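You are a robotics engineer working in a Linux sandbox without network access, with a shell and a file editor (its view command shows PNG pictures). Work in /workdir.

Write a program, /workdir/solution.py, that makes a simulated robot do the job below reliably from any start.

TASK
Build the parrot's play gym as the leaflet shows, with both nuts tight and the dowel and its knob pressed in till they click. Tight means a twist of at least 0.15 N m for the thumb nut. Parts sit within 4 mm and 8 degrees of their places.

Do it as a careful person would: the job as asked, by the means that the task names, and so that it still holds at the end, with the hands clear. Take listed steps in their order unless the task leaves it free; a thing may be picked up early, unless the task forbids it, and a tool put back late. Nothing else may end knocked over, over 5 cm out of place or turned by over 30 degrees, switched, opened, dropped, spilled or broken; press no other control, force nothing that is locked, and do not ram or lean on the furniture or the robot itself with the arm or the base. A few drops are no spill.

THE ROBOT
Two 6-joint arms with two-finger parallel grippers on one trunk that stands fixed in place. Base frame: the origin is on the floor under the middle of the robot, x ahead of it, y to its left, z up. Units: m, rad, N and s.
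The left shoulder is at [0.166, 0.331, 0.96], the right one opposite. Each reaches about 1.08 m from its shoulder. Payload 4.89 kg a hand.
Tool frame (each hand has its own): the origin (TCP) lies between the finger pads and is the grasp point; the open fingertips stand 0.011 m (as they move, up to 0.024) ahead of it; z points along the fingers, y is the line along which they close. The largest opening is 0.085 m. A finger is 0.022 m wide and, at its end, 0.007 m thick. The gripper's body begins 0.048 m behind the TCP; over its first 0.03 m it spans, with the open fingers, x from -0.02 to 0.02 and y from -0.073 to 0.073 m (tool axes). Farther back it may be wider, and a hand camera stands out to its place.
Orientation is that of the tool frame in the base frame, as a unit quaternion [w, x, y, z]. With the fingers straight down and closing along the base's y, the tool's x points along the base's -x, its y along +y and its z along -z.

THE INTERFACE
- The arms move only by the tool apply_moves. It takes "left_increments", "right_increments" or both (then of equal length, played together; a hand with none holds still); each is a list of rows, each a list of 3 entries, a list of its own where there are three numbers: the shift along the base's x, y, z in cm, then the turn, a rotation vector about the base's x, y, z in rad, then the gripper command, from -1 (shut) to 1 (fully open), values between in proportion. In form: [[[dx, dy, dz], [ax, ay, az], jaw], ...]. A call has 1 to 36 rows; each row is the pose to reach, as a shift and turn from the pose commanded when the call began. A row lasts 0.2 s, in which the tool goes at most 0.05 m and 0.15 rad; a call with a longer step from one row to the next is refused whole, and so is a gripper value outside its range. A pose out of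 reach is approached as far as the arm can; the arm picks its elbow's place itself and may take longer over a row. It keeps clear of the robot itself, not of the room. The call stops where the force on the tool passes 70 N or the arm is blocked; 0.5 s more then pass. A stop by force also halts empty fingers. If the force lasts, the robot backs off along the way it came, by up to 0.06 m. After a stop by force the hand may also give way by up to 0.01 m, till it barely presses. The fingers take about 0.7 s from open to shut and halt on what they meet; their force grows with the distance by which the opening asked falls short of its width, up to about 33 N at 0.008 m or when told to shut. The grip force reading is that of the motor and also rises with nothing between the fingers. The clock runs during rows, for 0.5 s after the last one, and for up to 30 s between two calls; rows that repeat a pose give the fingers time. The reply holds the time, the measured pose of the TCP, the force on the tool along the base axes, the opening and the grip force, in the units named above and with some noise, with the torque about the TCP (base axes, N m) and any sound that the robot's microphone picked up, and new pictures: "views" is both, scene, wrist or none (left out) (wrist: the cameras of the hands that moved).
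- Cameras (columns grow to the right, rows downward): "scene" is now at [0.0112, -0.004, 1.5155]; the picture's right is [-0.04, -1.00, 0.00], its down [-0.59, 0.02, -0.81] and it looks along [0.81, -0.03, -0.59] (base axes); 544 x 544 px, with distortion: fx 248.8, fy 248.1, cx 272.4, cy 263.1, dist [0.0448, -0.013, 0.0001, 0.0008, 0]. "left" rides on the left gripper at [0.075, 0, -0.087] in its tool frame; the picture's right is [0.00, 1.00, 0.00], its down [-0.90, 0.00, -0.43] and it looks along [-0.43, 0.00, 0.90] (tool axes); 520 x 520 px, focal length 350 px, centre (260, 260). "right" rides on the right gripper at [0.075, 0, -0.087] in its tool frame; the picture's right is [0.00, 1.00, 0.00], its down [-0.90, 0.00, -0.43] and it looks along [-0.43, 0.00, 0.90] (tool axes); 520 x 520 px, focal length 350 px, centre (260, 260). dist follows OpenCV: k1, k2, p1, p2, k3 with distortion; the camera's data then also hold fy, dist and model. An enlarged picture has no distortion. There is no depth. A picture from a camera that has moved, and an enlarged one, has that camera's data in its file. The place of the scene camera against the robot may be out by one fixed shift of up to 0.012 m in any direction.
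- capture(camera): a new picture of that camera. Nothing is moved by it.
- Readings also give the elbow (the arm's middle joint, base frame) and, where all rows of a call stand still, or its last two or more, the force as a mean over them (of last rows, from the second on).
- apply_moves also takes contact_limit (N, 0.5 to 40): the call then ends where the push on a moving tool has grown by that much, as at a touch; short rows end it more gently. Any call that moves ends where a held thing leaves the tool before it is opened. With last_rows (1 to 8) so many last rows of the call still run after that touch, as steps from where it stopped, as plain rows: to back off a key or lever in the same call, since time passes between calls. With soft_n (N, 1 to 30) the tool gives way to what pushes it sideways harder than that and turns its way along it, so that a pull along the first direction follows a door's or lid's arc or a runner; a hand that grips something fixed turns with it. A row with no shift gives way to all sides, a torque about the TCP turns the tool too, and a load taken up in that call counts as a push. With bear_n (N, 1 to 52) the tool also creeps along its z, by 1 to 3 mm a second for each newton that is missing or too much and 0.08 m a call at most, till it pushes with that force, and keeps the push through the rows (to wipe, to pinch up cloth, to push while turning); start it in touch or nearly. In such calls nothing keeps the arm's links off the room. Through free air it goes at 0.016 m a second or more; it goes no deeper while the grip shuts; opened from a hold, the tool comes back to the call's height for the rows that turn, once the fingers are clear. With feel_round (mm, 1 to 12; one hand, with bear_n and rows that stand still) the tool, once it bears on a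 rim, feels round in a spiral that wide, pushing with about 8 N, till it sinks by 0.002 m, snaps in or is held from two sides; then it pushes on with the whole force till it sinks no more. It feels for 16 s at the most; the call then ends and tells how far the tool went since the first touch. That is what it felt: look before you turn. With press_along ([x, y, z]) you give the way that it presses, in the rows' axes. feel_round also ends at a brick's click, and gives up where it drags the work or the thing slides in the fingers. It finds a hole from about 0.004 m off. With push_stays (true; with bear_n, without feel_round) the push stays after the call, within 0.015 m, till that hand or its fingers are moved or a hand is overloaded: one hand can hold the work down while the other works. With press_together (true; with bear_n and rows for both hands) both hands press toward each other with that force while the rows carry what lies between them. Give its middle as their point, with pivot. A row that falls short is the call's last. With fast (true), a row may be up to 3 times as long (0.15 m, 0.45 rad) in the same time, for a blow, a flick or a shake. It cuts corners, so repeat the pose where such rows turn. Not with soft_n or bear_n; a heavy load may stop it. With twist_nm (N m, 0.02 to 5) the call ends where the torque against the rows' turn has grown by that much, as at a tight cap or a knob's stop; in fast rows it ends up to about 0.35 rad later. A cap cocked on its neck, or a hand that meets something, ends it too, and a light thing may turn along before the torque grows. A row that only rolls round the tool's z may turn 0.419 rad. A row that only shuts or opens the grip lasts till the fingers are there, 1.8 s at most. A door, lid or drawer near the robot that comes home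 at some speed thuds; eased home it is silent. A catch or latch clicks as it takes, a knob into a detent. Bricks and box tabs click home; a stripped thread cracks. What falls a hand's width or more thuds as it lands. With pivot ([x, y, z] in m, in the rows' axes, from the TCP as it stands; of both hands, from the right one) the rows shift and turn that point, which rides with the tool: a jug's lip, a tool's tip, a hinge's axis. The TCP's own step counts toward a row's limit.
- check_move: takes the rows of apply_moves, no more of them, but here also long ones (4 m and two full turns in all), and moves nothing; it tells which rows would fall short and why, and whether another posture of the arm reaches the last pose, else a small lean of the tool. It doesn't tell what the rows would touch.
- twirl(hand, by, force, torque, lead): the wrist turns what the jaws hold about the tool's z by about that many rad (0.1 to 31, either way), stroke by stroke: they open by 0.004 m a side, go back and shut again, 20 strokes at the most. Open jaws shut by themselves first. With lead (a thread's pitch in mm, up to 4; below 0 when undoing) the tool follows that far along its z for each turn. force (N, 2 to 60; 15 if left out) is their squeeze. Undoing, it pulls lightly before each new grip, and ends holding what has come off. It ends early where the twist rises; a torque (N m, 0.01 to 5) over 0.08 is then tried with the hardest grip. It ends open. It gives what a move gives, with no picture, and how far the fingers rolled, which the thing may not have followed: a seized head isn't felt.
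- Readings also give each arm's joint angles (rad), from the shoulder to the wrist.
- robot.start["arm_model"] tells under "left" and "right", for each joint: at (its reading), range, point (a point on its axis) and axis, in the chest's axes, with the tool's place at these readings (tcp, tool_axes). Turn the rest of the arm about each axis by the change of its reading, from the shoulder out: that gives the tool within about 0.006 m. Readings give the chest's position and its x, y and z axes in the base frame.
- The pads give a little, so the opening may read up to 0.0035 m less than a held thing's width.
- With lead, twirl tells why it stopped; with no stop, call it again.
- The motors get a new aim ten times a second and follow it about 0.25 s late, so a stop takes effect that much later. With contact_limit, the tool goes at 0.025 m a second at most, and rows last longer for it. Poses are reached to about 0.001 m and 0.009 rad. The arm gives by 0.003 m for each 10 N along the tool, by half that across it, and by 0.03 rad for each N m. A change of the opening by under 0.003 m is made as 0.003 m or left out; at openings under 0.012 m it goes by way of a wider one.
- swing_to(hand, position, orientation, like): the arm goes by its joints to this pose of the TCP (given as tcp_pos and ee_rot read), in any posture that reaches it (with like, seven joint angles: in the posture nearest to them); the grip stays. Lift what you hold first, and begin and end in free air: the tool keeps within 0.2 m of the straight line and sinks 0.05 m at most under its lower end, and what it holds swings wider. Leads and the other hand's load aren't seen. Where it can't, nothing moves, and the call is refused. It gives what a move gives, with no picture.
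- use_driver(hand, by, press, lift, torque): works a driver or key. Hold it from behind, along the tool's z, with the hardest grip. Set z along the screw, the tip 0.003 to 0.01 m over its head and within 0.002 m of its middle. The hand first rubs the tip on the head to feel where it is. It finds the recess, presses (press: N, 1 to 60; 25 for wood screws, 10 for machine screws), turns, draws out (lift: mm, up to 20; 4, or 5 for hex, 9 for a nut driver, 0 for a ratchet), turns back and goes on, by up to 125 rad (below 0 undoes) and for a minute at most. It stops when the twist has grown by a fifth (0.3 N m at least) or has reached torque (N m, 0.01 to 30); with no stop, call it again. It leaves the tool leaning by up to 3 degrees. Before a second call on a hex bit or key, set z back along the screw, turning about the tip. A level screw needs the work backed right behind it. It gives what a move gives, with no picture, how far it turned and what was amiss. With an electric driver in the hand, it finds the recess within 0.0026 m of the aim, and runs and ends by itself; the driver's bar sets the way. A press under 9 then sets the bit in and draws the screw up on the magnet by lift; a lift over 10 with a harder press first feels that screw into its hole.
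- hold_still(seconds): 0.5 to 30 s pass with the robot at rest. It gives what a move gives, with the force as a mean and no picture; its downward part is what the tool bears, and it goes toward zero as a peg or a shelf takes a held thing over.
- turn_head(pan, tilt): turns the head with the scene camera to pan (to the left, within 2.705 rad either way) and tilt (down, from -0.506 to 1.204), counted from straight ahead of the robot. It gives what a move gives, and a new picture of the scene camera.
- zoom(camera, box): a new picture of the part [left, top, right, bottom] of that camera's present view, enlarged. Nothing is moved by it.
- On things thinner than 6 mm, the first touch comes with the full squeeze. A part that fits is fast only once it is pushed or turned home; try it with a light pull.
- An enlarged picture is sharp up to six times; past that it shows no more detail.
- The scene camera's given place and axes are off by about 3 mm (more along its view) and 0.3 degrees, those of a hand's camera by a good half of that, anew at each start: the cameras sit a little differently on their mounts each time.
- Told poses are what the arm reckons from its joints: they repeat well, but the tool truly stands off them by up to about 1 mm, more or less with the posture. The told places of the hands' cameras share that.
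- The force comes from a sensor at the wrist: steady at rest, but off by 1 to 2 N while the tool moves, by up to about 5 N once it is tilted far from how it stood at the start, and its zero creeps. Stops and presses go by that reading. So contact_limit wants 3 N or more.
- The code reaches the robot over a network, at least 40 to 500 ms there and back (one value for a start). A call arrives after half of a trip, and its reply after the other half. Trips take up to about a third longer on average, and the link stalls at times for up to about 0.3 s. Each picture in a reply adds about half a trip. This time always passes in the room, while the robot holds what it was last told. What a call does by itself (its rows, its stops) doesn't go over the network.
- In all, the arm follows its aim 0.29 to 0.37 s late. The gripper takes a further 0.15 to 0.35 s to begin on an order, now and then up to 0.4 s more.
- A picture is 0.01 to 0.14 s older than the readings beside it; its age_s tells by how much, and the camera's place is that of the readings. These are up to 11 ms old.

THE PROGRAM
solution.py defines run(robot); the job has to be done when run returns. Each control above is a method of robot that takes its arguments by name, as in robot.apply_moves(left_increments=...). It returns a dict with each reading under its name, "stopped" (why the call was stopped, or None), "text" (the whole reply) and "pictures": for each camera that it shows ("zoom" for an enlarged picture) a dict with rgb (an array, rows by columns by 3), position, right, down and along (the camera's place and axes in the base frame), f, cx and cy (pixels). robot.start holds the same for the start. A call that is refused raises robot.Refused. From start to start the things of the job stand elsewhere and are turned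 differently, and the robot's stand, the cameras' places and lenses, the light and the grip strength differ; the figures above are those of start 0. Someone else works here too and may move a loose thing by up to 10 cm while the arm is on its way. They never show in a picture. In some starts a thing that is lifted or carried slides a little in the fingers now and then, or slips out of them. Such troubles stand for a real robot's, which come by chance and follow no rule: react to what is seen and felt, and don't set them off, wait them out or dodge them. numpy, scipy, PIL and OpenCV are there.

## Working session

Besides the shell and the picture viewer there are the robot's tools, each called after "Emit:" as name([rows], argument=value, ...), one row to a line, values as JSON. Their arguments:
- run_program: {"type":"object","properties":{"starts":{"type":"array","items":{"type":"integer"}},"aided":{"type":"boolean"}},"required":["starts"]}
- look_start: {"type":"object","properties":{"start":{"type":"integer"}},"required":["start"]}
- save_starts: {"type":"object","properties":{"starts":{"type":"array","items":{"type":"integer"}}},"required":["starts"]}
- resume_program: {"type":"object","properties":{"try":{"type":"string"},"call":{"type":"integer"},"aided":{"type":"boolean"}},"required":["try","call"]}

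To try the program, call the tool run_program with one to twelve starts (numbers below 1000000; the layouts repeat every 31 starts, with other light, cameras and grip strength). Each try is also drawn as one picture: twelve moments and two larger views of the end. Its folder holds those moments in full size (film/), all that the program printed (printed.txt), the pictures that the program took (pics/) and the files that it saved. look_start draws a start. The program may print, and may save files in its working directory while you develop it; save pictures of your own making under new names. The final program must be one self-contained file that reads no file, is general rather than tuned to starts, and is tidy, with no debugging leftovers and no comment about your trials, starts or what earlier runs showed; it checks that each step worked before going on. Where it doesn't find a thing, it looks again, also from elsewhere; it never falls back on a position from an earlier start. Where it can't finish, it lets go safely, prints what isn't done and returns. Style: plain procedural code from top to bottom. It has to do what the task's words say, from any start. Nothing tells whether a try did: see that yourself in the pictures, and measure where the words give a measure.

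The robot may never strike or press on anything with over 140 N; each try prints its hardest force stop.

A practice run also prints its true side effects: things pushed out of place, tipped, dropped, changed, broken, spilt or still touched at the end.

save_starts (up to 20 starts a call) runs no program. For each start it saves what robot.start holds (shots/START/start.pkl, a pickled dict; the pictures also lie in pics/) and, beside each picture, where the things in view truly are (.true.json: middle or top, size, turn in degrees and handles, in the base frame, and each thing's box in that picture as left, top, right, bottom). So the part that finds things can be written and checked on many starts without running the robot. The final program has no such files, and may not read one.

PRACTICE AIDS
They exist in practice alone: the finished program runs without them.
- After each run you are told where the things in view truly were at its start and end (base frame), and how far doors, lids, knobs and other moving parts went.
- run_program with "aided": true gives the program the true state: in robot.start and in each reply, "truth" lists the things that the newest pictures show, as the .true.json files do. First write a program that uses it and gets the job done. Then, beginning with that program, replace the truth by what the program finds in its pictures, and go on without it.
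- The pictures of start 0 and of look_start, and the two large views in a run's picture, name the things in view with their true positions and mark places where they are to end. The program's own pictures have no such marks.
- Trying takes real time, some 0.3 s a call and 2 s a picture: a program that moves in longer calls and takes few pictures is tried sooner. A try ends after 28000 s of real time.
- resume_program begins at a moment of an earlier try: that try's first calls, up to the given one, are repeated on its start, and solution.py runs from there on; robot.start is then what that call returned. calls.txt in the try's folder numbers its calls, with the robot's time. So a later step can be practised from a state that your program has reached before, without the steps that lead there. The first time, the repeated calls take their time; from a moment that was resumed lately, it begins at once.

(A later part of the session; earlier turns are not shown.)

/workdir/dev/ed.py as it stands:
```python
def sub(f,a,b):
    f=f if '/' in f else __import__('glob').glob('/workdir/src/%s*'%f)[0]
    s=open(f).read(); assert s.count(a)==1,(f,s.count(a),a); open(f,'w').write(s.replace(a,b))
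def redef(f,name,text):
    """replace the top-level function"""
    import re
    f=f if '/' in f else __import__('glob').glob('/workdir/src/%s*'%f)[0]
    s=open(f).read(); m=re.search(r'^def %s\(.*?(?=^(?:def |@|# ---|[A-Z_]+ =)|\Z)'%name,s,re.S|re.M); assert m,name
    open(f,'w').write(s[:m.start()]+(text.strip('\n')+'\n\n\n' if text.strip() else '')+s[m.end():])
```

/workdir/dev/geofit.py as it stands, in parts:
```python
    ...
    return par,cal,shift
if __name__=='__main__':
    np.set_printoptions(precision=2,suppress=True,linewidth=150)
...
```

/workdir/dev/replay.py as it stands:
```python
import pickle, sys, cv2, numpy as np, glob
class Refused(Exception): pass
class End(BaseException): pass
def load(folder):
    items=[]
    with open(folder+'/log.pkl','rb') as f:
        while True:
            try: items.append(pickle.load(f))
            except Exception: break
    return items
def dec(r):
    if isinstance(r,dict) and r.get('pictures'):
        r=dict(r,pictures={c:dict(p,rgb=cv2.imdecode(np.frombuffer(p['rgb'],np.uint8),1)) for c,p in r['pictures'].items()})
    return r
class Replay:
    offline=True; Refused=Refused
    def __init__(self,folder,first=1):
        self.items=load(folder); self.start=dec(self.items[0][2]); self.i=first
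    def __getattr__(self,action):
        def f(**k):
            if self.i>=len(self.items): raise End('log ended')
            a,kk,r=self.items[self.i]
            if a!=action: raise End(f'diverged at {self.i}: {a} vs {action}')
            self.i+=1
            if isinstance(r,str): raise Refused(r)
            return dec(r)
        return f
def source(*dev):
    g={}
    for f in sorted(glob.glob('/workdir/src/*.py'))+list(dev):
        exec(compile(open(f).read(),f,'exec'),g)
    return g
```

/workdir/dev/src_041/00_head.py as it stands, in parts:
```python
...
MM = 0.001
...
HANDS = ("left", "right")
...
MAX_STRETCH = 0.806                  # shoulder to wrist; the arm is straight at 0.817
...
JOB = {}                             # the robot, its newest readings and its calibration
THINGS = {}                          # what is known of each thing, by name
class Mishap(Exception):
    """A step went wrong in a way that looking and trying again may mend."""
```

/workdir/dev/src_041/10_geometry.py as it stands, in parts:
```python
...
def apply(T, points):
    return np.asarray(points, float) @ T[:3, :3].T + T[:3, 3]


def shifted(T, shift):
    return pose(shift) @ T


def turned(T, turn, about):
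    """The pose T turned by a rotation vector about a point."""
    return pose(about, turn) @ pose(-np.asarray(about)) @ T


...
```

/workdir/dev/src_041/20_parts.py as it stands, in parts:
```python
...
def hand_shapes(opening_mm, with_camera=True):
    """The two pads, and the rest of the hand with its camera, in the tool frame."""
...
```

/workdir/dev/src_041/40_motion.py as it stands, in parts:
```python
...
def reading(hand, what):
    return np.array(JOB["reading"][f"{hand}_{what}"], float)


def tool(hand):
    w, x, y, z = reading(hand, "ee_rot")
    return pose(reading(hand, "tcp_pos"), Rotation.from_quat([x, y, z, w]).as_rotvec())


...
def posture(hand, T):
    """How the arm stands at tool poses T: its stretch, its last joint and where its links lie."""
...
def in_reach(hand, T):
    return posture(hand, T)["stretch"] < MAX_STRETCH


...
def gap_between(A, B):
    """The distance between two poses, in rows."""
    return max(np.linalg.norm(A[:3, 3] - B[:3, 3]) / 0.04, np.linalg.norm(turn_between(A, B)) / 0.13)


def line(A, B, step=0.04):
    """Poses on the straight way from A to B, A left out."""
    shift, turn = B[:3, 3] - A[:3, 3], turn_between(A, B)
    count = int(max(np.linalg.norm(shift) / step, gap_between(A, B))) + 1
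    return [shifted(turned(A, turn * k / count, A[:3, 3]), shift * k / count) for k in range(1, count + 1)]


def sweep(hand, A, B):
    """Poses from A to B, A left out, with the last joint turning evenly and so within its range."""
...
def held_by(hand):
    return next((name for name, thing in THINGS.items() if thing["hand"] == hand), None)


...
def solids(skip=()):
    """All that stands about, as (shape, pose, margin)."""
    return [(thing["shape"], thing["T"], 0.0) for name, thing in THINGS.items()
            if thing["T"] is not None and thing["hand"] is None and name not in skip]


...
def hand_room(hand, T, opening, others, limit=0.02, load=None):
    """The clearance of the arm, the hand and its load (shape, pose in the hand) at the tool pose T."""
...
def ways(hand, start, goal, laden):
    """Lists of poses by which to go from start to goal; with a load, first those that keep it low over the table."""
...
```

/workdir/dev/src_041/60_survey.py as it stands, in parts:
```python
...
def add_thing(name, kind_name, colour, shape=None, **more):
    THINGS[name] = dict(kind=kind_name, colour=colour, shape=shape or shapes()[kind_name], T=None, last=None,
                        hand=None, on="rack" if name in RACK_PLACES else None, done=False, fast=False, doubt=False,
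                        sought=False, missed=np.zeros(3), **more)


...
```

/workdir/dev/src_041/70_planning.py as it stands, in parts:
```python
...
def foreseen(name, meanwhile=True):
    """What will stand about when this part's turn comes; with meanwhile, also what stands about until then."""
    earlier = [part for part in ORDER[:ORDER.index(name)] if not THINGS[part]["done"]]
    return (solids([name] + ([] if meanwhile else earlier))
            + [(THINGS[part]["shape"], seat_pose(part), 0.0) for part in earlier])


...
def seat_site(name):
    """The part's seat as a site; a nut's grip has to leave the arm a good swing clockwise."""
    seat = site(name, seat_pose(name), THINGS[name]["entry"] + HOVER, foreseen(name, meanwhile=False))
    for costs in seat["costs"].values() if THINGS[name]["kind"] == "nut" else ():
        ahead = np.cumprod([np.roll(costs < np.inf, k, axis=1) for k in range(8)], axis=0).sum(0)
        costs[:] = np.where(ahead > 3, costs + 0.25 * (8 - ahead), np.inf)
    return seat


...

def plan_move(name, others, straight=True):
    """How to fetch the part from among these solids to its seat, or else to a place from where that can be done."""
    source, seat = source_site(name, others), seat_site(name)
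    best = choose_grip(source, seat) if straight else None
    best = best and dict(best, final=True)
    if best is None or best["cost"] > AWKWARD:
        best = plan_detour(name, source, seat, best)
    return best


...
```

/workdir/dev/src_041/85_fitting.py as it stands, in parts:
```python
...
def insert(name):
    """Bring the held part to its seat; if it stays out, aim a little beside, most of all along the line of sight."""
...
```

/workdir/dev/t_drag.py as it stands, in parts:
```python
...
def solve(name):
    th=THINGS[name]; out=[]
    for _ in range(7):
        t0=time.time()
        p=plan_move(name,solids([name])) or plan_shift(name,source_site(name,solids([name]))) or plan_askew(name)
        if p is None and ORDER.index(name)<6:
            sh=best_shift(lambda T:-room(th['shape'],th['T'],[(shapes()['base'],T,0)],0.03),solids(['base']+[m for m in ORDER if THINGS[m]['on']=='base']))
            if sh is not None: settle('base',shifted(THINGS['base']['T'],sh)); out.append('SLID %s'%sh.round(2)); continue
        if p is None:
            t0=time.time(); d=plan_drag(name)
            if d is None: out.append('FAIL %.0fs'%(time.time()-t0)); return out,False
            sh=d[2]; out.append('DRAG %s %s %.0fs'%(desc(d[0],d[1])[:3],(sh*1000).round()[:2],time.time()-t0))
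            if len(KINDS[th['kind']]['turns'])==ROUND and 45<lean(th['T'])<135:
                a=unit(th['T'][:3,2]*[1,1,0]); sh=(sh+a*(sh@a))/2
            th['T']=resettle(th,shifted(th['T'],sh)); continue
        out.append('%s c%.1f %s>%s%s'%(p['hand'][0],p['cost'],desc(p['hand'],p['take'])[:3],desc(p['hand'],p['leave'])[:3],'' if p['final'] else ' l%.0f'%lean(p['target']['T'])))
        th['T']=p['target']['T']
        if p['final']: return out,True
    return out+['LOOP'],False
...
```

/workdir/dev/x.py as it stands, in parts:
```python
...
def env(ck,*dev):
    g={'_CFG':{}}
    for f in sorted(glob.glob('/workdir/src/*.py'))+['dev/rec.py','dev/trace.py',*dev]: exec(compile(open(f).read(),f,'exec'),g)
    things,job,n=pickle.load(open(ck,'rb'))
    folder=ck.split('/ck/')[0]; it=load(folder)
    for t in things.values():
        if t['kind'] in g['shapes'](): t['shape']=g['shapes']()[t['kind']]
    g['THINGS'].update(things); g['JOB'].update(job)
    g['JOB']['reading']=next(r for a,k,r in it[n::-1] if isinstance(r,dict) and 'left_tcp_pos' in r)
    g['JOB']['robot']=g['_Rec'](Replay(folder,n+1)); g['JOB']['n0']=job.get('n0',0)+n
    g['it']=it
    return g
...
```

```bash
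cd /workdir; sed -n 1,94p src/40_motion.py; sed -n 156,299p src/40_motion.py; echo '{"until": "right ladder side"}' > dev/cfg.json; python dev/build.py dev/rec.py dev/trace.py dev/t_steps.py
```

```text
# ---------------------------------------------------------------- the arms

def call(action, **arguments):
    try:
        reply = getattr(JOB["robot"], action)(**arguments)
    except JOB["robot"].Refused as refusal:
        raise Mishap(f"{action} was refused: {refusal}") from refusal
    if "left_tcp_pos" in reply:
        JOB["reading"] = reply
    JOB["clicked"] |= any(sound in str(reply.get("heard")) for sound in ("click", "snap"))
    return reply


def other(hand):
    return HANDS[hand == "left"]


def reading(hand, what):
    return np.array(JOB["reading"][f"{hand}_{what}"], float)


def tool(hand):
    w, x, y, z = reading(hand, "ee_rot")
    return pose(reading(hand, "tcp_pos"), Rotation.from_quat([x, y, z, w]).as_rotvec())


def pointing(xyz, yaw=0.0, pitch=0.0):
    """A tool pose with the fingers down, tipped forward by pitch and swung left by yaw (degrees)."""
    return pose(xyz) @ spin(Z, yaw) @ spin(Y, 180 - pitch)


PARKED = {"left": pointing((0.42, 0.55, 1.12)), "right": pointing((0.42, -0.55, 1.12))}


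def wrist_frame(hand, place, fingers):
    """For tool places and finger directions: the wrist's middle, the arm's plane and its fifth axis."""
    side = 1 if hand == "left" else -1
    wrist = place - 0.242 * fingers
    dx, dy = wrist[..., 0] - 0.06, wrist[..., 1] - 0.42 * side
    angle = np.arctan2(dy, dx) + side * np.arcsin(np.minimum(0.134 / np.hypot(dx, dy), 1))
    across = np.stack([-np.sin(angle), np.cos(angle), 0 * angle], -1)
    return wrist, across, unit(np.cross(fingers, across))


def posture(hand, T):
    """How the arm stands at tool poses T: its stretch, its last joint and where its links lie."""
    side = 1 if hand == "left" else -1
    fingers, back = T[..., :3, 2], -T[..., :3, 0]
    wrist, across, fifth = wrist_frame(hand, T[..., :3, 3], fingers)
    shoulder, knuckle = np.array([0.06, 0.42 * side, 0.96]), wrist - 0.1 * fifth
    span = knuckle + 0.134 * side * across - shoulder
    stretch = np.linalg.norm(span, axis=-1)
    roll = np.arctan2((np.cross(fifth, back) * fingers).sum(-1), (fifth * back).sum(-1))
    on_span = (stretch ** 2 + 0.425 ** 2 - 0.392 ** 2) / (2 * stretch)
    elbow = (shoulder + unit(span) * on_span[..., None]
             + unit(np.cross(span, across)) * np.sqrt(np.maximum(0.425 ** 2 - on_span ** 2, 0))[..., None])
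    forearm = unit(shoulder + span - elbow)
    fit = ((stretch > 0.24) & (np.abs((fingers * across).sum(-1)) < 0.88) & (np.abs(roll) < 2.97)
           & ((forearm * fifth).sum(-1) > -0.75) & ((forearm * fingers).sum(-1) > -0.6))
    return dict(stretch=np.where(fit, stretch, 9.0), roll=roll,
                chain=[wrist + 0.09 * fingers, wrist, knuckle, shoulder + span, elbow])


def from_shoulders(points):
    """How far the points lie from the nearer shoulder, seen from above."""
    return np.hypot(points[..., 0] - 0.06, np.abs(points[..., 1]) - 0.42)


def in_reach(hand, T):
    return posture(hand, T)["stretch"] < MAX_STRETCH


def rolled(hand, place, fingers, roll):
    """The tool pose with this place, finger direction and angle of the last joint."""
    fifth = wrist_frame(hand, place, fingers)[2]
    x = -(fifth * np.cos(roll) + np.cross(fingers, fifth) * np.sin(roll))
    return frame(x, np.cross(fingers, x), fingers, place)


def gap_between(A, B):
    """The distance between two poses, in rows."""
    return max(np.linalg.norm(A[:3, 3] - B[:3, 3]) / 0.04, np.linalg.norm(turn_between(A, B)) / 0.13)


def line(A, B, step=0.04):
    """Poses on the straight way from A to B, A left out."""
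    shift, turn = B[:3, 3] - A[:3, 3], turn_between(A, B)
    count = int(max(np.linalg.norm(shift) / step, gap_between(A, B))) + 1
    return [shifted(turned(A, turn * k / count, A[:3, 3]), shift * k / count) for k in range(1, count + 1)]


def sweep(hand, A, B):
    """Poses from A to B, A left out, with the last joint turning evenly and so within its range."""
    rolls = [posture(hand, T)["roll"] for T in (A, B)]
# ---------------------------------------------------------------- clearance and routes

def solids(skip=()):
    """All that stands about, as (shape, pose, margin)."""
    return [(thing["shape"], thing["T"], 0.0) for name, thing in THINGS.items()
            if thing["T"] is not None and thing["hand"] is None and name not in skip]


def settle(name, T):
    """Give a thing its new pose; what stands on it goes along."""
    change = T @ inverse(THINGS[name]["T"])
    for thing in THINGS.values():
        if thing["on"] == name and thing["T"] is not None:
            thing["T"] = change @ thing["T"]
    THINGS[name]["T"] = T


def near_depth(shape, T, points, limit):
    """How far the nearest of the points lies outside the shape, up to a limit."""
    points = (points - T[:3, 3]) @ T[:3, :3]
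    points = points[((points > shape["low"] - limit) & (points < shape["high"] + limit)).all(1)]
    return min(limit, depth_outside(shape, points).min()) if len(points) else limit


def room(shape, T, others, limit):
    """The shape's clearance from the other solids, up to a limit."""
    skin, middle = apply(T, shape["skin"]), apply(T, shape["middle"])
    low, high = skin.min(0) - limit, skin.max(0) + limit
    for solid, U, _ in others:
        if np.linalg.norm(apply(U, solid["middle"]) - middle) < shape["size"] + solid["size"] + limit:
            cloud = apply(U, solid["cloud"])
            if (cloud.max(0) > low).all() and (cloud.min(0) < high).all():
                limit = near_depth(solid, U, skin, limit)
                if limit > 0:
                    limit = near_depth(shape, T, apply(U, solid["skin"]), limit)
                if limit <= 0:
                    break
    return limit


def link_balls(hand, T):
    chain = posture(hand, T)["chain"]
    return np.vstack([np.linspace(a, b, 8 if b is chain[-1] else 3) for a, b in zip(chain, chain[1:])])


def hand_room(hand, T, opening, others, limit=0.02, load=None):
    """The clearance of the arm, the hand and its load (shape, pose in the hand) at the tool pose T."""
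    balls = link_balls(hand, T)
    other_arm = np.vstack([link_balls(other(hand), PARKED[other(hand)]), PARKED[other(hand)][:3, 3]])
    limit = min(limit, balls[:, 2].min() - LINK_RADIUS - JOB["table"],
                balls[:, 1].min() - LINK_RADIUS - JOB["right end"],
                np.linalg.norm(balls[:, None] - other_arm, axis=2).min() - 3 * LINK_RADIUS)
    for shape, U, _ in others:
        if np.linalg.norm(balls - apply(U, shape["middle"]), axis=1).min() < shape["size"] + LINK_RADIUS + limit:
            limit = min(limit, near_depth(shape, U, balls, limit + 2 * LINK_RADIUS) - LINK_RADIUS)
    pads, body = hand_shapes(in_mm(opening))
    for shape, U in [(pads, T), (body, T)] + ([(load[0], T @ load[1])] if load else []):
        if limit > 0:
            limit = room(shape, U, others, limit)
    return min(limit, apply(T, body["cloud"])[:, 2].min() - JOB["table"] + 2 * MM)


def drawn_in(hand, T):
    """The pose T, drawn towards the shoulder as far as its reach asks."""
    towards = unit([0.06 - T[0, 3], (0.42 if hand == "left" else -0.42) - T[1, 3], 0])
    for distance in np.arange(0, 0.3, 0.01):
        if posture(hand, shifted(T, towards * distance))["stretch"] < MAX_STRETCH - 0.01:
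            return shifted(T, towards * distance)
    return T


def ways(hand, start, goal, laden):
    """Lists of poses by which to go from start to goal; with a load, first those that keep it low over the table."""
    def raised(T, z):
        return drawn_in(hand, shifted(T, Z * max(0.0, z - T[2, 3])))

    def exposure(stops):
        return sum(gap_between(A, B) * (A[2, 3] + B[2, 3] - 2 * lowest + 0.06) for A, B in zip(stops, stops[1:]))

    lowest = min(start[2, 3], goal[2, 3])
    vias = [[]] + [[raised(start, z), raised(goal, z)] for z in np.arange(lowest + 0.02, 1.22, 0.03)]
    behind = unit((start - goal)[:3, 3] * [1, 1, 0] - MM * X)
    for z, back, way in itertools.product(lowest + np.array([0.0, 0.025, 0.06, 0.1]), (0.05, 0.09, 0.14, 0.2),
                                          (behind, unit(behind - 1.1 * X), -X)):
        if laden and z < goal[2, 3] - 0.02:
            foot = drawn_in(hand, shifted(goal, back * way + Z * (z - goal[2, 3])))
            vias += [[raised(start, z), foot], [raised(start, z), foot, raised(foot, goal[2, 3])]]
    luck = np.random.default_rng(0)
    for _ in range(80):
        a, b = [raised(shifted(T, luck.uniform([-0.12, -0.08, 0], [0.02, 0.08, 0])), T[2, 3] + luck.uniform(0, 0.25))
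                for T in (start, goal)]
        middle = pointing((a[:3, 3] + b[:3, 3]) / 2 + luck.uniform([-0.2, -0.1, 0], [0, 0.1, 0.1]), 0, 20)
        vias.append([a, drawn_in(hand, middle), b] if luck.random() < 0.4 else [a, b])
    found = [[start, *via, goal] for via in vias]
    return sorted(found, key=exposure) if laden else found


def route(hand, goal, berths=(0.016,)):
    """Poses that lead to the goal clear of all that is known, slowly with a load or a narrow berth; or None."""
    start, others, name = tool(hand), solids(), held_by(hand)
    load = (THINGS[name]["shape"], THINGS[name]["in_hand"]) if name else None
    opening = float(reading(hand, "opening"))

    def spare(T, limit):
        floor = [apply(T @ U, shape["cloud"])[:, 2].min() - JOB["table"]
                 for shape, U in [(hand_shapes(0)[0], np.eye(4))] + ([load] if load else [])]
        return min(hand_room(hand, T, opening, others, limit, load), *floor)

    ends = [(T[:3, 3], spare(T, 0.02) - 1.5 * MM) for T in (start, goal)]
    most = max(MAX_STRETCH + 0.005, posture(hand, start)["stretch"] + 0.002)

    def clear(poses, berth):
        if posture(hand, np.array(poses))["stretch"].max() > most:
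            return False
        for k in np.argsort(np.arange(len(poses)) * 0.618 % 1):
            for T in line(poses[k - 1] if k else start, poses[k], max(berth, 0.008)):
                wanted = min(berth, *[own + 0.1 * np.linalg.norm(T[:3, 3] - end) for end, own in ends])
                if spare(T, berth + MM) < wanted:
                    return False
        return True

    joins = [line] * bool(load) + [functools.partial(sweep, hand)]      # on a line, the load stays level
    for berth, stops, join in itertools.product(berths, ways(hand, start, goal, bool(load)), joins):
        poses = [T for A, B in zip(stops, stops[1:]) if gap_between(A, B) > 1e-3 or B is goal for T in join(A, B)]
        if clear(poses, berth):
            slow = load or berth < 0.01
            return [T for A, B in zip([start] + poses, poses) for T in line(A, B, 0.014)] if slow else poses
    return None


def travel(hand, goal):
    if goal is not PARKED[hand]:
        park(other(hand))
    poses = route(hand, goal, (0.016, 0.008, 0.003))
    if poses is None:
        raise Mishap(f"the {hand} arm finds no clear way")
    glide(hand, poses)


def park(hand):
    if gap_between(tool(hand), PARKED[hand]) > 0.5:
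        travel(hand, PARKED[hand])


2870 lines
```

Emit:
run_program(starts=[28,59], aided=true)

```text
start 28: the program ran to its end; ended at 762 s after 275 calls; force stops 0; side effects: none; picture: runs/044_start28/film.png
truly, at the start (base frame, m): play gym base middle [0.833, 0.012, 0.752], turned 80.0 degrees; perch post middle [0.865, 0.378, 0.841], turned -90.0 degrees; perch post middle [0.94, 0.378, 0.841], turned -90.0 degrees; long perch middle [0.652, -0.073, 0.749], turned -90.0 degrees; ladder side middle [0.9, 0.322, 0.814], turned -90.0 degrees; ladder side middle [0.9, 0.268, 0.814], turned -90.0 degrees; red rung middle [0.751, 0.27, 0.749], turned 91.0 degrees; yellow rung middle [0.726, 0.491, 0.749], turned 169.0 degrees; green rung middle [0.931, 0.482, 0.749], turned 3.0 degrees; blue rung middle [0.739, 0.412, 0.749], turned -1.0 degrees; blue chew block middle [0.736, -0.447, 0.749], turned 37.0 degrees; orange chew wheel middle [0.83, -0.43, 0.748], turned 139.0 degrees; purple chew block middle [0.744, -0.367, 0.749], turned -167.0 degrees; yellow chew wheel middle [0.724, -0.216, 0.748], turned -147.0 degrees; red chew block middle [0.871, -0.248, 0.749], turned -77.0 degrees; feed cup middle [1.007, -0.454, 0.758], turned -141.0 degrees
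truly, at the end (base frame, m): play gym base middle [0.833, 0.013, 0.752], turned 80.0 degrees; perch post middle [0.79, 0.157, 0.845], turned -102.0 degrees; perch post middle [0.742, -0.109, 0.845], turned -101.0 degrees; long perch middle [0.765, 0.025, 0.924], turned -100.0 degrees; ladder side middle [0.9, 0.322, 0.814], turned -90.0 degrees; ladder side middle [0.9, 0.268, 0.814], turned -90.0 degrees; red rung middle [0.751, 0.27, 0.749], turned 91.0 degrees; yellow rung middle [0.726, 0.491, 0.749], turned 169.0 degrees; green rung middle [0.931, 0.482, 0.749], turned 3.0 degrees; blue rung middle [0.739, 0.412, 0.749], turned -1.0 degrees; blue chew block middle [0.736, -0.447, 0.749], turned 37.0 degrees; orange chew wheel middle [0.83, -0.43, 0.748], turned 139.0 degrees; purple chew block middle [0.744, -0.367, 0.749], turned -167.0 degrees; yellow chew wheel middle [0.724, -0.216, 0.748], turned -147.0 degrees; red chew block middle [0.871, -0.248, 0.749], turned -77.0 degrees; feed cup middle [1.007, -0.454, 0.758], turned -141.0 degrees
Not built in: right ladder side, left ladder side, red rung, yellow rung, green rung, blue rung, dowel, blue block, orange wheel, purple hexagon, yellow wheel, red block, green knob, back cup, front cup

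start 59: the program ran to its end; ended at 737 s after 263 calls; force stops 0; side effects: none; picture: runs/044_start59/film.png
truly, at the start (base frame, m): play gym base middle [0.833, 0.012, 0.752], turned 80.0 degrees; perch post middle [0.865, 0.378, 0.841], turned -90.0 degrees; perch post middle [0.94, 0.378, 0.841], turned -90.0 degrees; long perch middle [0.652, -0.073, 0.749], turned -90.0 degrees; ladder side middle [0.9, 0.322, 0.814], turned -90.0 degrees; ladder side middle [0.9, 0.268, 0.814], turned -90.0 degrees; red rung middle [0.751, 0.27, 0.749], turned 91.0 degrees; yellow rung middle [0.726, 0.491, 0.749], turned 169.0 degrees; green rung middle [0.931, 0.482, 0.749], turned 3.0 degrees; blue rung middle [0.739, 0.412, 0.749], turned -1.0 degrees; blue chew block middle [0.736, -0.447, 0.749], turned 37.0 degrees; orange chew wheel middle [0.83, -0.43, 0.748], turned 139.0 degrees; purple chew block middle [0.744, -0.367, 0.749], turned -167.0 degrees; yellow chew wheel middle [0.724, -0.216, 0.748], turned -147.0 degrees; red chew block middle [0.871, -0.248, 0.749], turned -77.0 degrees; feed cup middle [1.007, -0.454, 0.758], turned -141.0 degrees
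truly, at the end (base frame, m): play gym base middle [0.833, 0.012, 0.752], turned 80.0 degrees; perch post middle [0.79, 0.157, 0.845], turned -102.0 degrees; perch post middle [0.743, -0.109, 0.845], turned -101.0 degrees; long perch middle [0.766, 0.025, 0.924], turned -100.0 degrees; ladder side middle [0.9, 0.322, 0.814], turned -90.0 degrees; ladder side middle [0.9, 0.268, 0.814], turned -90.0 degrees; red rung middle [0.751, 0.27, 0.749], turned 91.0 degrees; yellow rung middle [0.726, 0.491, 0.749], turned 169.0 degrees; green rung middle [0.931, 0.482, 0.749], turned 3.0 degrees; blue rung middle [0.739, 0.412, 0.749], turned -1.0 degrees; blue chew block middle [0.736, -0.447, 0.749], turned 37.0 degrees; orange chew wheel middle [0.83, -0.43, 0.748], turned 139.0 degrees; purple chew block middle [0.744, -0.367, 0.749], turned -167.0 degrees; yellow chew wheel middle [0.724, -0.216, 0.748], turned -147.0 degrees; red chew block middle [0.871, -0.248, 0.749], turned -77.0 degrees; feed cup middle [1.007, -0.454, 0.758], turned -141.0 degrees
Not built in: right ladder side, left ladder side, red rung, yellow rung, green rung, blue rung, dowel, blue block, orange wheel, purple hexagon, yellow wheel, red block, green knob, back cup, front cup
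```

```bash
cd /workdir; ls runs/044_start28/ck runs/044_start59/ck | tr '\n' ' '; bash dev/tr.sh 044 28 | grep "plan\|MISHAP\|tight\|slide" | cut -c1-170; sed -n 1,60p src/20_parts.py; cat > dev/dry.py <<'EOF'
from x import *
import time
def dry(ck, move=None, names=None, verbose=True, patch=None, start_from=None):
    """Plan every remaining part and try its routes, with no robot."""
    g=env(ck); TH=g['THINGS']; JOB=g['JOB']; g['_say']=lambda *a:None
    if patch: patch(g)
    if move is not None: g['settle']('base', move(g, TH['base']['T']))
    state={h:g['PARKED'][h] for h in g['HANDS']}; opening={h:0.05 for h in g['HANDS']}
    g['tool']=lambda h: state[h]
    g['reading']=lambda h,w: np.array(opening[h])
    sh=g['shifted']; Z=g['Z']; out=[]
    def go(h,T,what):
        t=time.time()
        for b in (0.016,0.008,0.003):
            r=g['route'](h,T,(b,))
            if r is not None: break
        state[h]=T
        return '%s %s %.0fs'%(what,'NONE' if r is None else 'b%d n%d z%.2f'%(b*1000,len(r),max(p[2,3] for p in r)),time.time()-t)
    for name in g['ORDER']:
        th=TH[name]
        if th['done']: continue
        if names is None or name in names:
          for _ in range(3):
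            t=time.time(); plan=g['plan_move'](name,g['solids']([name])); t=time.time()-t
            if not plan: out.append(name+' NO PLAN %.0fs'%t); break
            h=plan['hand']; L=plan['leave']; opening[h]=plan['width']+0.009
            msg=['%s %s c%.1f %s tilt %.0f yaw %.0f s%.3f %.0fs'%(name,h,plan['cost'],'' if plan['final'] else 'STAGE',np.degrees(np.arccos(-L[2,2])),np.degrees(np.arctan2(-L[1,0],-L[0,0])),g['posture'](h,L)['stretch'],t)]
            msg.append(go(h,plan['hover'],'hover'))
            state[h]=sh(plan['take'],Z*plan['source']['lift']); opening[h]=plan['width']
            th.update(hand=h,width=plan['width'],in_hand=g['inverse'](L)@plan['target']['T'],on=None)
            top=th['entry']+g['HOVER'] if plan['final'] else g['HOVER']
            W=sh(L,Z*(top+g['SLIDE'])); D=g['drawn_in'](h,W)
            load=(th['shape'],th['in_hand'])
            msg.append('drawn %.0f room %.1f'%(1000*np.linalg.norm((W-D)[:3,3]),1000*g['hand_room'](h,D,plan['width'],g['solids'](),0.02,load)))
            msg.append(go(h,D,'carry'))
            th.update(hand=None,T=plan['target']['T'],on='base' if plan['final'] else None); opening[h]=plan['width']+0.009
            away=g['way_out'](h,L,opening[h],[(th['shape'],th['T'],0.0)],g['solids']([name]))[0]
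            state[h]=away if away is not None else L
            msg.append(go(h,g['PARKED'][h],'park'))
            out.append(' | '.join(msg))
            if verbose: print(out[-1],flush=True)
            if plan['final']: break
        th.update(T=g['seat_pose'](name),on='base',done=True)
    return g,out
if __name__=='__main__':
    dry(sys.argv[1])
EOF
ck=$(ls runs/044_start28/ck/*.pkl | sort -V | tail -1); echo $ck; nproc; OMP_NUM_THREADS=1 timeout 560 python dev/dry.py $ck
```

```text
runs/044_start28/ck: 165.pkl 33.pkl 55.pkl 74.pkl 93.pkl  runs/044_start59/ck: 153.pkl 33.pkl 51.pkl 70.pkl 89.pkl [33 68s] plan right post left c0.9 t0 a0 undr s0.721 -> t0 a0 undr s0.691  grip [  0.   0. 145.] (1s)
[55 148s] plan left post left c1.1 t10 a-0 undr s0.748 -> t10 a-10 undr s0.736  grip [  1.   0. 145.] (0s)
[74 198s] plan perch right c1.2 t0 a0 undr s0.575 -> t0 a0 undr s0.758  grip [ 0.  0. 28.] (0s)
[93 239s] plan left nut right c3.1 t20 a1 undr s0.766 -> t20 a5 undr s0.593  grip [ 5.  1. 30.] (2s)
[158 468s]  tight True after 53 calls F[ 0.4 -0.1  0.8] T[-0.02  0.05  0.02] o36.9 short 0.0
[165 478s] plan right nut right c3.7 t20 a10 undr s0.773 -> t20 a65 undr s0.773  grip [ 1.  5. 30.] (1s)
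[268 752s]  tight True after 91 calls F[-0.7  0.3  1.1] T[-0.06 -0.03  0.02] o35.3 short 0.0
# ---------------------------------------------------------------- the kit and the hand (mm)
# A part's frame has z up as it is built in, x towards the back of the gym and y to its left.

POST_HOLES = [(68, 135), (68, -135)]
LADDER_SLOTS = [(-27, 108), (-27, 42)]
STRIP = 0.0535                       # the width (m) of the wood between the two slots
DOWEL_HOLE = (-40, -38)
CUP_HOLES = [(6, -118), (-62, -118)]
CUP_DEPTH = 9
BASE_TOP = 25
NOTCHES = [(-48 + 32 * k, 27 + 26 * k) for k in range(4)]
RACK_PLACES = {"right post": (-35, 68), "left post": (40, 68), "right ladder side": (0, 12),
               "left ladder side": (0, -42), "dowel": (0, -84)}
RACK_TOP = 21


def base_shape():
    rim = [(sx * (84 + 16 * np.cos(a)), sy * (144 + 16 * np.sin(a)))
           for sx in (1, -1) for sy in (1, -1) for a in np.radians(np.arange(0, 91, 15))]
    holes = ([oblong(x, y, 8.15, 8.15) for x, y in POST_HOLES] + [oblong(x, y, 40.25, 6.25) for x, y in LADDER_SLOTS]
             + [circle(*DOWEL_HOLE, 5.15)] + [circle(x, y, 22.5, 48) for x, y in CUP_HOLES])
    return make_shape([slab(rim, (0, BASE_TOP), [0, 1, 2])],
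                      [row for hole in holes for row in mouth(hole, BASE_TOP, 1.4)], mesh=8)


def side_shape():
    pieces = [box((-40, 40), (-6, 6), (-12, 0))]
    for x, z in NOTCHES:
        pieces.append(box((x - 16, x + 16), (-6, 6), (0, z)))
        for s in (1, -1):
            tooth = [(x + s * a, z + b) for a, b in ((16, 0), (7.4, 0), (7.4, 11), (9.4, 13), (16, 13))]
            pieces.append(slab(tooth, (-6, 6), [0, 2, 1]))
    return make_shape(pieces)


def bored(piece, height):
    ring = circle(0, 0, 5.5)
    return make_shape([piece], mouth(ring, height, 1.3) + mouth(ring, 0, 1.3, -1), spacing=2)


@functools.lru_cache(maxsize=None)
def shapes():
    ends = (1, -1)
    bolt_holes = [row for s in ends for z, up in ((18, 1), (0, -1))
                  for row in mouth(circle(0, 135 * s, 3.8, 16), z, 0.05, up)]
    return {
        "base": base_shape(),
        "rack": make_shape([box((-75, 75), (-100, 100), (0, RACK_TOP))], mesh=8),
        "post": make_shape([rounded((-11, 11), (-11, 11), (0, 150), 1.8), box((-8, 8), (-8, 8), (-16, 0)),
                            lathe([(2.9, 150), (2.9, 175), (1.9, 176)], 16)]),
        "perch": make_shape([rod_y(9, (-118, 118)) + [0, 0, 9]]
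                            + [box((-12, 12), (118 * s, 152 * s), (0, 18)) for s in ends], bolt_holes),
        "nut": make_shape([lathe([(8, 0), (8, 5)]), lathe([(14, 5), (13.7, 16.8)])],
                          mouth(circle(0, 0, 3.3, 16), 17, 1.3) + mouth(circle(0, 0, 3.3, 16), 0, 1.3, -1), 1.7),
        "side": side_shape(),
        "rung": make_shape([rod_y(7, (-40.5, 40.5))]
                           + [rounded((-9.5, 9.5), sorted((40.5 * s, 56.5 * s)), (-9.5, 9.5), 3) for s in ends],
                           spacing=1.7),
        "dowel": make_shape([lathe([(11, 1), (11, 6.5)]), lathe([(5, 6.5), (5, 117), (3, 119)], 24),
                             lathe([(3.5, -15), (5, -13.5), (5, 1)], 24)],
runs/044_start28/ck/165.pkl
2
right nut right c3.7  tilt 20 yaw 65 s0.773 1s | hover b16 n18 z1.10 0s | drawn 0 room 20.0 | carry b16 n46 z1.00 3s | park b16 n20 z1.12 0s
right ladder side left c2.3  tilt 0 yaw 170 s0.779 8s | hover b16 n16 z1.11 0s | drawn 0 room 20.0 | carry b3 n44 z1.00 11s | park b16 n35 z1.12 0s
left ladder side left c2.3 STAGE tilt 20 yaw -90 s0.583 2s | hover b16 n15 z1.10 0s | drawn 0 room 16.7 | carry b16 n62 z0.93 1s | park b16 n16 z1.12 0s
left ladder side right c1.1  tilt 0 yaw -10 s0.760 0s | hover b16 n19 z1.11 0s | drawn 0 room 11.6 | carry b16 n61 z0.98 2s | park b16 n20 z1.12 0s
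red rung left c2.4 STAGE tilt 0 yaw 30 s0.560 3s | hover b16 n14 z1.10 0s | drawn 0 room 20.0 | carry b16 n54 z0.89 0s | park b16 n15 z1.12 0s
red rung right c1.3  tilt 7 yaw 80 s0.771 0s | hover b16 n21 z1.10 0s | drawn 0 room 6.5 | carry b16 n54 z0.99 2s | park b16 n22 z1.12 0s
yellow rung left c2.7  tilt 13 yaw -100 s0.782 0s | hover b16 n12 z1.09 0s | drawn 0 room 6.5 | carry b16 n72 z1.08 3s | park b16 n23 z1.12 0s
green rung left c2.3  tilt 10 yaw -100 s0.798 0s | hover b16 n16 z1.10 0s | drawn 20 room 6.5 | carry b16 n66 z1.06 4s | park b16 n22 z1.12 0s
blue rung left c3.8 STAGE tilt 10 yaw -30 s0.685 2s | hover b16 n12 z1.09 0s | drawn 0 room 12.0 | carry b16 n57 z0.89 0s | park b16 n21 z1.12 0s
blue rung right c2.8  tilt 13 yaw 80 s0.787 1s | hover b16 n14 z1.10 0s | drawn 10 room 10.4 | carry b16 n60 z1.06 6s | park b16 n22 z1.23 0s
dowel left c2.6  tilt 30 yaw -100 s0.769 3s | hover b16 n16 z1.10 0s | drawn 0 room 20.0 | carry b16 n42 z0.93 1s | park b16 n31 z1.32 1s
blue block right c4.8  tilt 20 yaw 80 s0.780 2s | hover b16 n12 z1.09 0s | drawn 10 room 20.0 | carry b16 n49 z0.94 4s | park b16 n22 z1.12 0s
orange wheel right c4.3  tilt 20 yaw 65 s0.764 3s | hover b16 n13 z1.10 0s | drawn 0 room 20.0 | carry b16 n43 z0.94 1s | park b16 n22 z1.12 0s
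purple hexagon right c3.9  tilt 20 yaw 80 s0.783 1s | hover b16 n12 z1.09 0s | drawn 10 room 20.0 | carry b16 n50 z0.96 3s | park b16 n22 z1.12 0s
yellow wheel left c2.8  tilt 10 yaw -55 s0.761 4s | hover b16 n31 z1.21 1s | drawn 0 room 20.0 | carry b16 n57 z1.12 4s | park b16 n21 z1.12 0s
red block right c3.4  tilt 30 yaw 80 s0.765 1s | hover b16 n16 z1.10 0s | drawn 0 room 20.0 | carry b16 n40 z0.94 2s | park b16 n22 z1.12 0s
green knob right c1.6  tilt 20 yaw 20 s0.766 0s | hover b16 n14 z1.10 0s | drawn 0 room 20.0 | carry b16 n43 z0.94 4s | park b16 n22 z1.12 0s
back cup right c4.1 STAGE tilt 20 yaw 30 s0.600 8s | hover b16 n17 z1.10 0s | drawn 0 room 20.0 | carry b16 n63 z0.88 0s | park b16 n19 z1.12 0s
back cup left c2.3  tilt 10 yaw 155 s0.778 4s | hover b16 n16 z1.10 0s | drawn 0 room 8.1 | carry NONE 15s | park b8 n69 z1.12 2s
front cup left c2.6  tilt 30 yaw -70 s0.726 1s | hover b16 n26 z1.11 0s | drawn 0 room 20.0 | carry b16 n63 z0.98 3s | park b16 n22 z1.12 0s
```

```bash
cd /workdir; python - <<'EOF'
import sys; sys.path.insert(0,'dev')
from ed import *
redef('40','route','''
def ways_round(hand, start, goal, passable):
    """Lists of poses by which to get round what stands between: trees of short moves grow from both ends and meet."""
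    def nearness(A, B):
        return max(gap_between(A, B), abs(posture(hand, A)["roll"] - posture(hand, B)["roll"]) / 0.13)

    def grow(tree, aim, rows):
        branch = min(tree, key=lambda stops: nearness(stops[-1], aim))
        poses = branch[-1:] + sweep(hand, branch[-1], aim)
        moves = list(itertools.takewhile(lambda move: passable(*move), zip(poses, poses[1:][:rows])))
        tree += [branch + [B] for _, B in moves[::-3]]
        return tree[-len(moves[::-3])] if moves else branch, len(moves) == len(poses) - 1

    def cut_short(stops):
        for k in range(len(stops) - 1, 1, -1):
            poses = stops[:1] + sweep(hand, stops[0], stops[k])
            if all(map(passable, poses, poses[1:])):
                return stops[:1] + cut_short(stops[k:])
        return stops[:1] + (cut_short(stops[1:]) if stops[1:] else [])

    luck, trees = np.random.default_rng(0), [[[start]], [[goal]]]
    for count in range(400):
        own, far = trees[count % 2], trees[1 - count % 2]
        T = own[luck.integers(len(own))][-1]
        aim = shifted(turned(T, luck.normal(0, 0.6) * Z, T[:3, 3]), luck.normal([0, 0, 0.02], 0.06))
        if in_reach(hand, aim):
            branch = grow(own, aim, 4)[0]
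            match, met = grow(far, branch[-1], None)
            if met:
                stops = branch + match[-2::-1]
                yield cut_short(stops[::-1] if count % 2 else stops)


def route(hand, goal, berths=(0.016,)):
    """Poses that lead to the goal clear of all that is known, slowly with a load or a narrow berth; or None."""
    start, others, name = tool(hand), solids(), held_by(hand)
    load = (THINGS[name]["shape"], THINGS[name]["in_hand"]) if name else None
    opening = float(reading(hand, "opening"))

    def spare(T, limit):
        floor = [apply(T @ U, shape["cloud"])[:, 2].min() - JOB["table"]
                 for shape, U in [(hand_shapes(0)[0], np.eye(4))] + ([load] if load else [])]
        return min(hand_room(hand, T, opening, others, limit, load), *floor)

    ends = [(T[:3, 3], spare(T, 0.02) - 1.5 * MM) for T in (start, goal)]
    most = max(MAX_STRETCH + 0.005, posture(hand, start)["stretch"] + 0.002)

    def passable(berth, A, B):
        return posture(hand, B)["stretch"] <= most and all(
            spare(T, berth + MM) >= min(berth, *[own + 0.1 * np.linalg.norm(T[:3, 3] - end) for end, own in ends])
            for T in line(A, B, max(berth, 0.008)))

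    def clear(poses, berth):
        return posture(hand, np.array(poses))["stretch"].max() <= most and all(
            passable(berth, poses[k - 1] if k else start, poses[k])
            for k in np.argsort(np.arange(len(poses)) * 0.618 % 1))

    joins = [line] * bool(load) + [functools.partial(sweep, hand)]      # on a line, the load stays level
    for berth in berths:
        roundabout = ways_round(hand, start, goal, functools.partial(passable, 1.3 * berth)) if berth < 0.01 else ()
        for stops in itertools.chain(ways(hand, start, goal, bool(load)), roundabout):
            for join in joins:
                poses = [T for A, B in zip(stops, stops[1:]) if gap_between(A, B) > 1e-3 or B is goal
                         for T in join(A, B)]
                if clear(poses, berth):
                    slow = load or berth < 0.01
                    return [T for A, B in zip([start] + poses, poses) for T in line(A, B, 0.014)] if slow else poses
    return None
''')
EOF
cat > dev/d1.py <<'EOF'
from dry import *
dry(sys.argv[1],names=['right ladder side','back cup'])
EOF
OMP_NUM_THREADS=1 timeout 560 python dev/d1.py runs/044_start28/ck/165.pkl & OMP_NUM_THREADS=1 timeout 560 python dev/d1.py runs/044_start59/ck/153.pkl; wait
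```

```text
right ladder side left c2.4  tilt 0 yaw 170 s0.781 8s | hover b16 n16 z1.11 0s | drawn 0 room 20.0 | carry b8 n80 z1.15 10s | park b16 n35 z1.12 1s
right ladder side left c2.3  tilt 0 yaw 170 s0.779 8s | hover b16 n16 z1.11 0s | drawn 0 room 20.0 | carry b8 n76 z1.14 11s | park b16 n35 z1.12 0s
back cup right c4.1 STAGE tilt 20 yaw 30 s0.600 9s | hover b16 n17 z1.10 0s | drawn 0 room 20.0 | carry b16 n63 z0.88 0s | park b16 n19 z1.12 0s
back cup left c3.5  tilt 30 yaw -130 s0.795 5s | hover b16 n26 z1.11 1s | drawn 10 room 5.3 | carry b8 n72 z0.97 20s | park b8 n87 z1.32 3s
back cup left c2.3  tilt 10 yaw 155 s0.778 4s | hover b16 n16 z1.10 0s | drawn 0 room 8.1 | carry b3 n55 z1.06 46s | park b8 n69 z1.12 3s
```

```bash
cd /workdir; python - <<'EOF'
import sys; sys.path.insert(0,'dev')
from ed import *
sub('40','''    if poses is None:
        raise Mishap(f"the {hand} arm finds no clear way")
''','''    if poses is None:
        if held_by(hand):
            THINGS[held_by(hand)]["dead ends"][hand] += 1
        raise Mishap(f"the {hand} arm finds no clear way")
''')
sub('60','''sought=False, missed=np.zeros(3), **more)''','''sought=False, missed=np.zeros(3), dead_ends=dict.fromkeys(HANDS, 0), **more)''')
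sub('40','["dead ends"]','["dead_ends"]')
sub('70','''    for costs in seat["costs"].values() if THINGS[name]["kind"] == "nut" else ():
        ahead = np.cumprod([np.roll(costs < np.inf, k, axis=1) for k in range(8)], axis=0).sum(0)
        costs[:] = np.where(ahead > 3, costs + 0.25 * (8 - ahead), np.inf)
''','''    for hand, costs in seat["costs"].items():
        costs += 3 * THINGS[name]["dead_ends"][hand]
        if THINGS[name]["kind"] == "nut":
            ahead = np.cumprod([np.roll(costs < np.inf, k, axis=1) for k in range(8)], axis=0).sum(0)
            costs[:] = np.where(ahead > 3, costs + 0.25 * (8 - ahead), np.inf)
''')
sub('dev/x.py',"        if t['kind'] in g","        t.setdefault('dead_ends',{'left':0,'right':0}); t.setdefault('missed',np.zeros(3))\n        if t['kind'] in g")
EOF
cat > dev/d2.py <<'EOF'
from dry import *
for ck in sys.argv[1:]:
    g,out=dry(ck,move=lambda g,T:T@g['spin'](g['Z'],180),verbose=False)
    print(ck,g['_p'](g['THINGS']['base']['T']),'stages',sum('STAGE' in o for o in out))
    for o in out:
        if 'NO PLAN' in o or 'NONE' in o or 'b3 ' in o or float(o.split(' c')[-2].split()[0] if 0 else 0)>9 or float(o.split('room ')[1].split()[0])<3: print('   ',o[:200],flush=True)
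EOF
first(){ ls runs/042_start$1/ck/*.pkl | sort -V | head -1; }
(OMP_NUM_THREADS=1 python dev/d2.py $(first 134) $(first 138) $(first 141) > dev/o1.txt 2>&1 &
OMP_NUM_THREADS=1 python dev/d2.py $(first 136) $(first 142) $(first 143) > dev/o2.txt 2>&1 ; wait) & sleep 570; cat dev/o1.txt dev/o2.txt
```

```text
runs/042_start134/ck/36.pkl (836.3 65.3 739.6 y177.9 l0.0) stages 4
    blue rung NO PLAN 2s
/workdir/dev/dry.py:27: RuntimeWarning: invalid value encountered in arccos
  msg=['%s %s c%.1f %s tilt %.0f yaw %.0f s%.3f %.0fs'%(name,h,plan['cost'],'' if plan['final'] else 'STAGE',np.degrees(np.arccos(-L[2,2])),np.degrees(np.arctan2(-L[1,0],-L[0,0])),g['posture'](h,L)['stretch'],t)]
runs/042_start138/ck/39.pkl (884.0 67.0 740.0 y-179.5 l0.0) stages 4
    red rung NO PLAN 2s
    yellow rung NO PLAN 1s
    green rung NO PLAN 1s
    blue rung NO PLAN 2s
runs/042_start141/ck/50.pkl (868.0 -76.3 740.3 y179.9 l0.0) stages 5
    blue rung NO PLAN 2s
/workdir/dev/dry.py:27: RuntimeWarning: invalid value encountered in arccos
  msg=['%s %s c%.1f %s tilt %.0f yaw %.0f s%.3f %.0fs'%(name,h,plan['cost'],'' if plan['final'] else 'STAGE',np.degrees(np.arccos(-L[2,2])),np.degrees(np.arctan2(-L[1,0],-L[0,0])),g['posture'](h,L)['stretch'],t)]
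runs/042_start136/ck/36.pkl (851.5 121.3 739.4 y-176.7 l0.0) stages 4
    left ladder side left c1.3  tilt 0 yaw 3 s0.782 0s | hover b16 n16 z1.11 0s | drawn 0 room 13.5 | carry NONE 61s | park b16 n28 z1.32 1s
    blue rung NO PLAN 2s
runs/042_start142/ck/33.pkl (860.7 -51.6 740.3 y-172.5 l0.0) stages 6
    blue rung NO PLAN 2s
    front cup right c3.1  tilt 20 yaw 52 s0.801 1s | hover b16 n10 z1.09 0s | drawn 10 room 11.0 | carry b3 n69 z1.04 40s | park b8 n70 z1.12 2s
runs/042_start143/ck/59.pkl (878.3 53.1 739.3 y-176.1 l0.0) stages 8
    red rung NO PLAN 1s
    blue rung NO PLAN 2s
```

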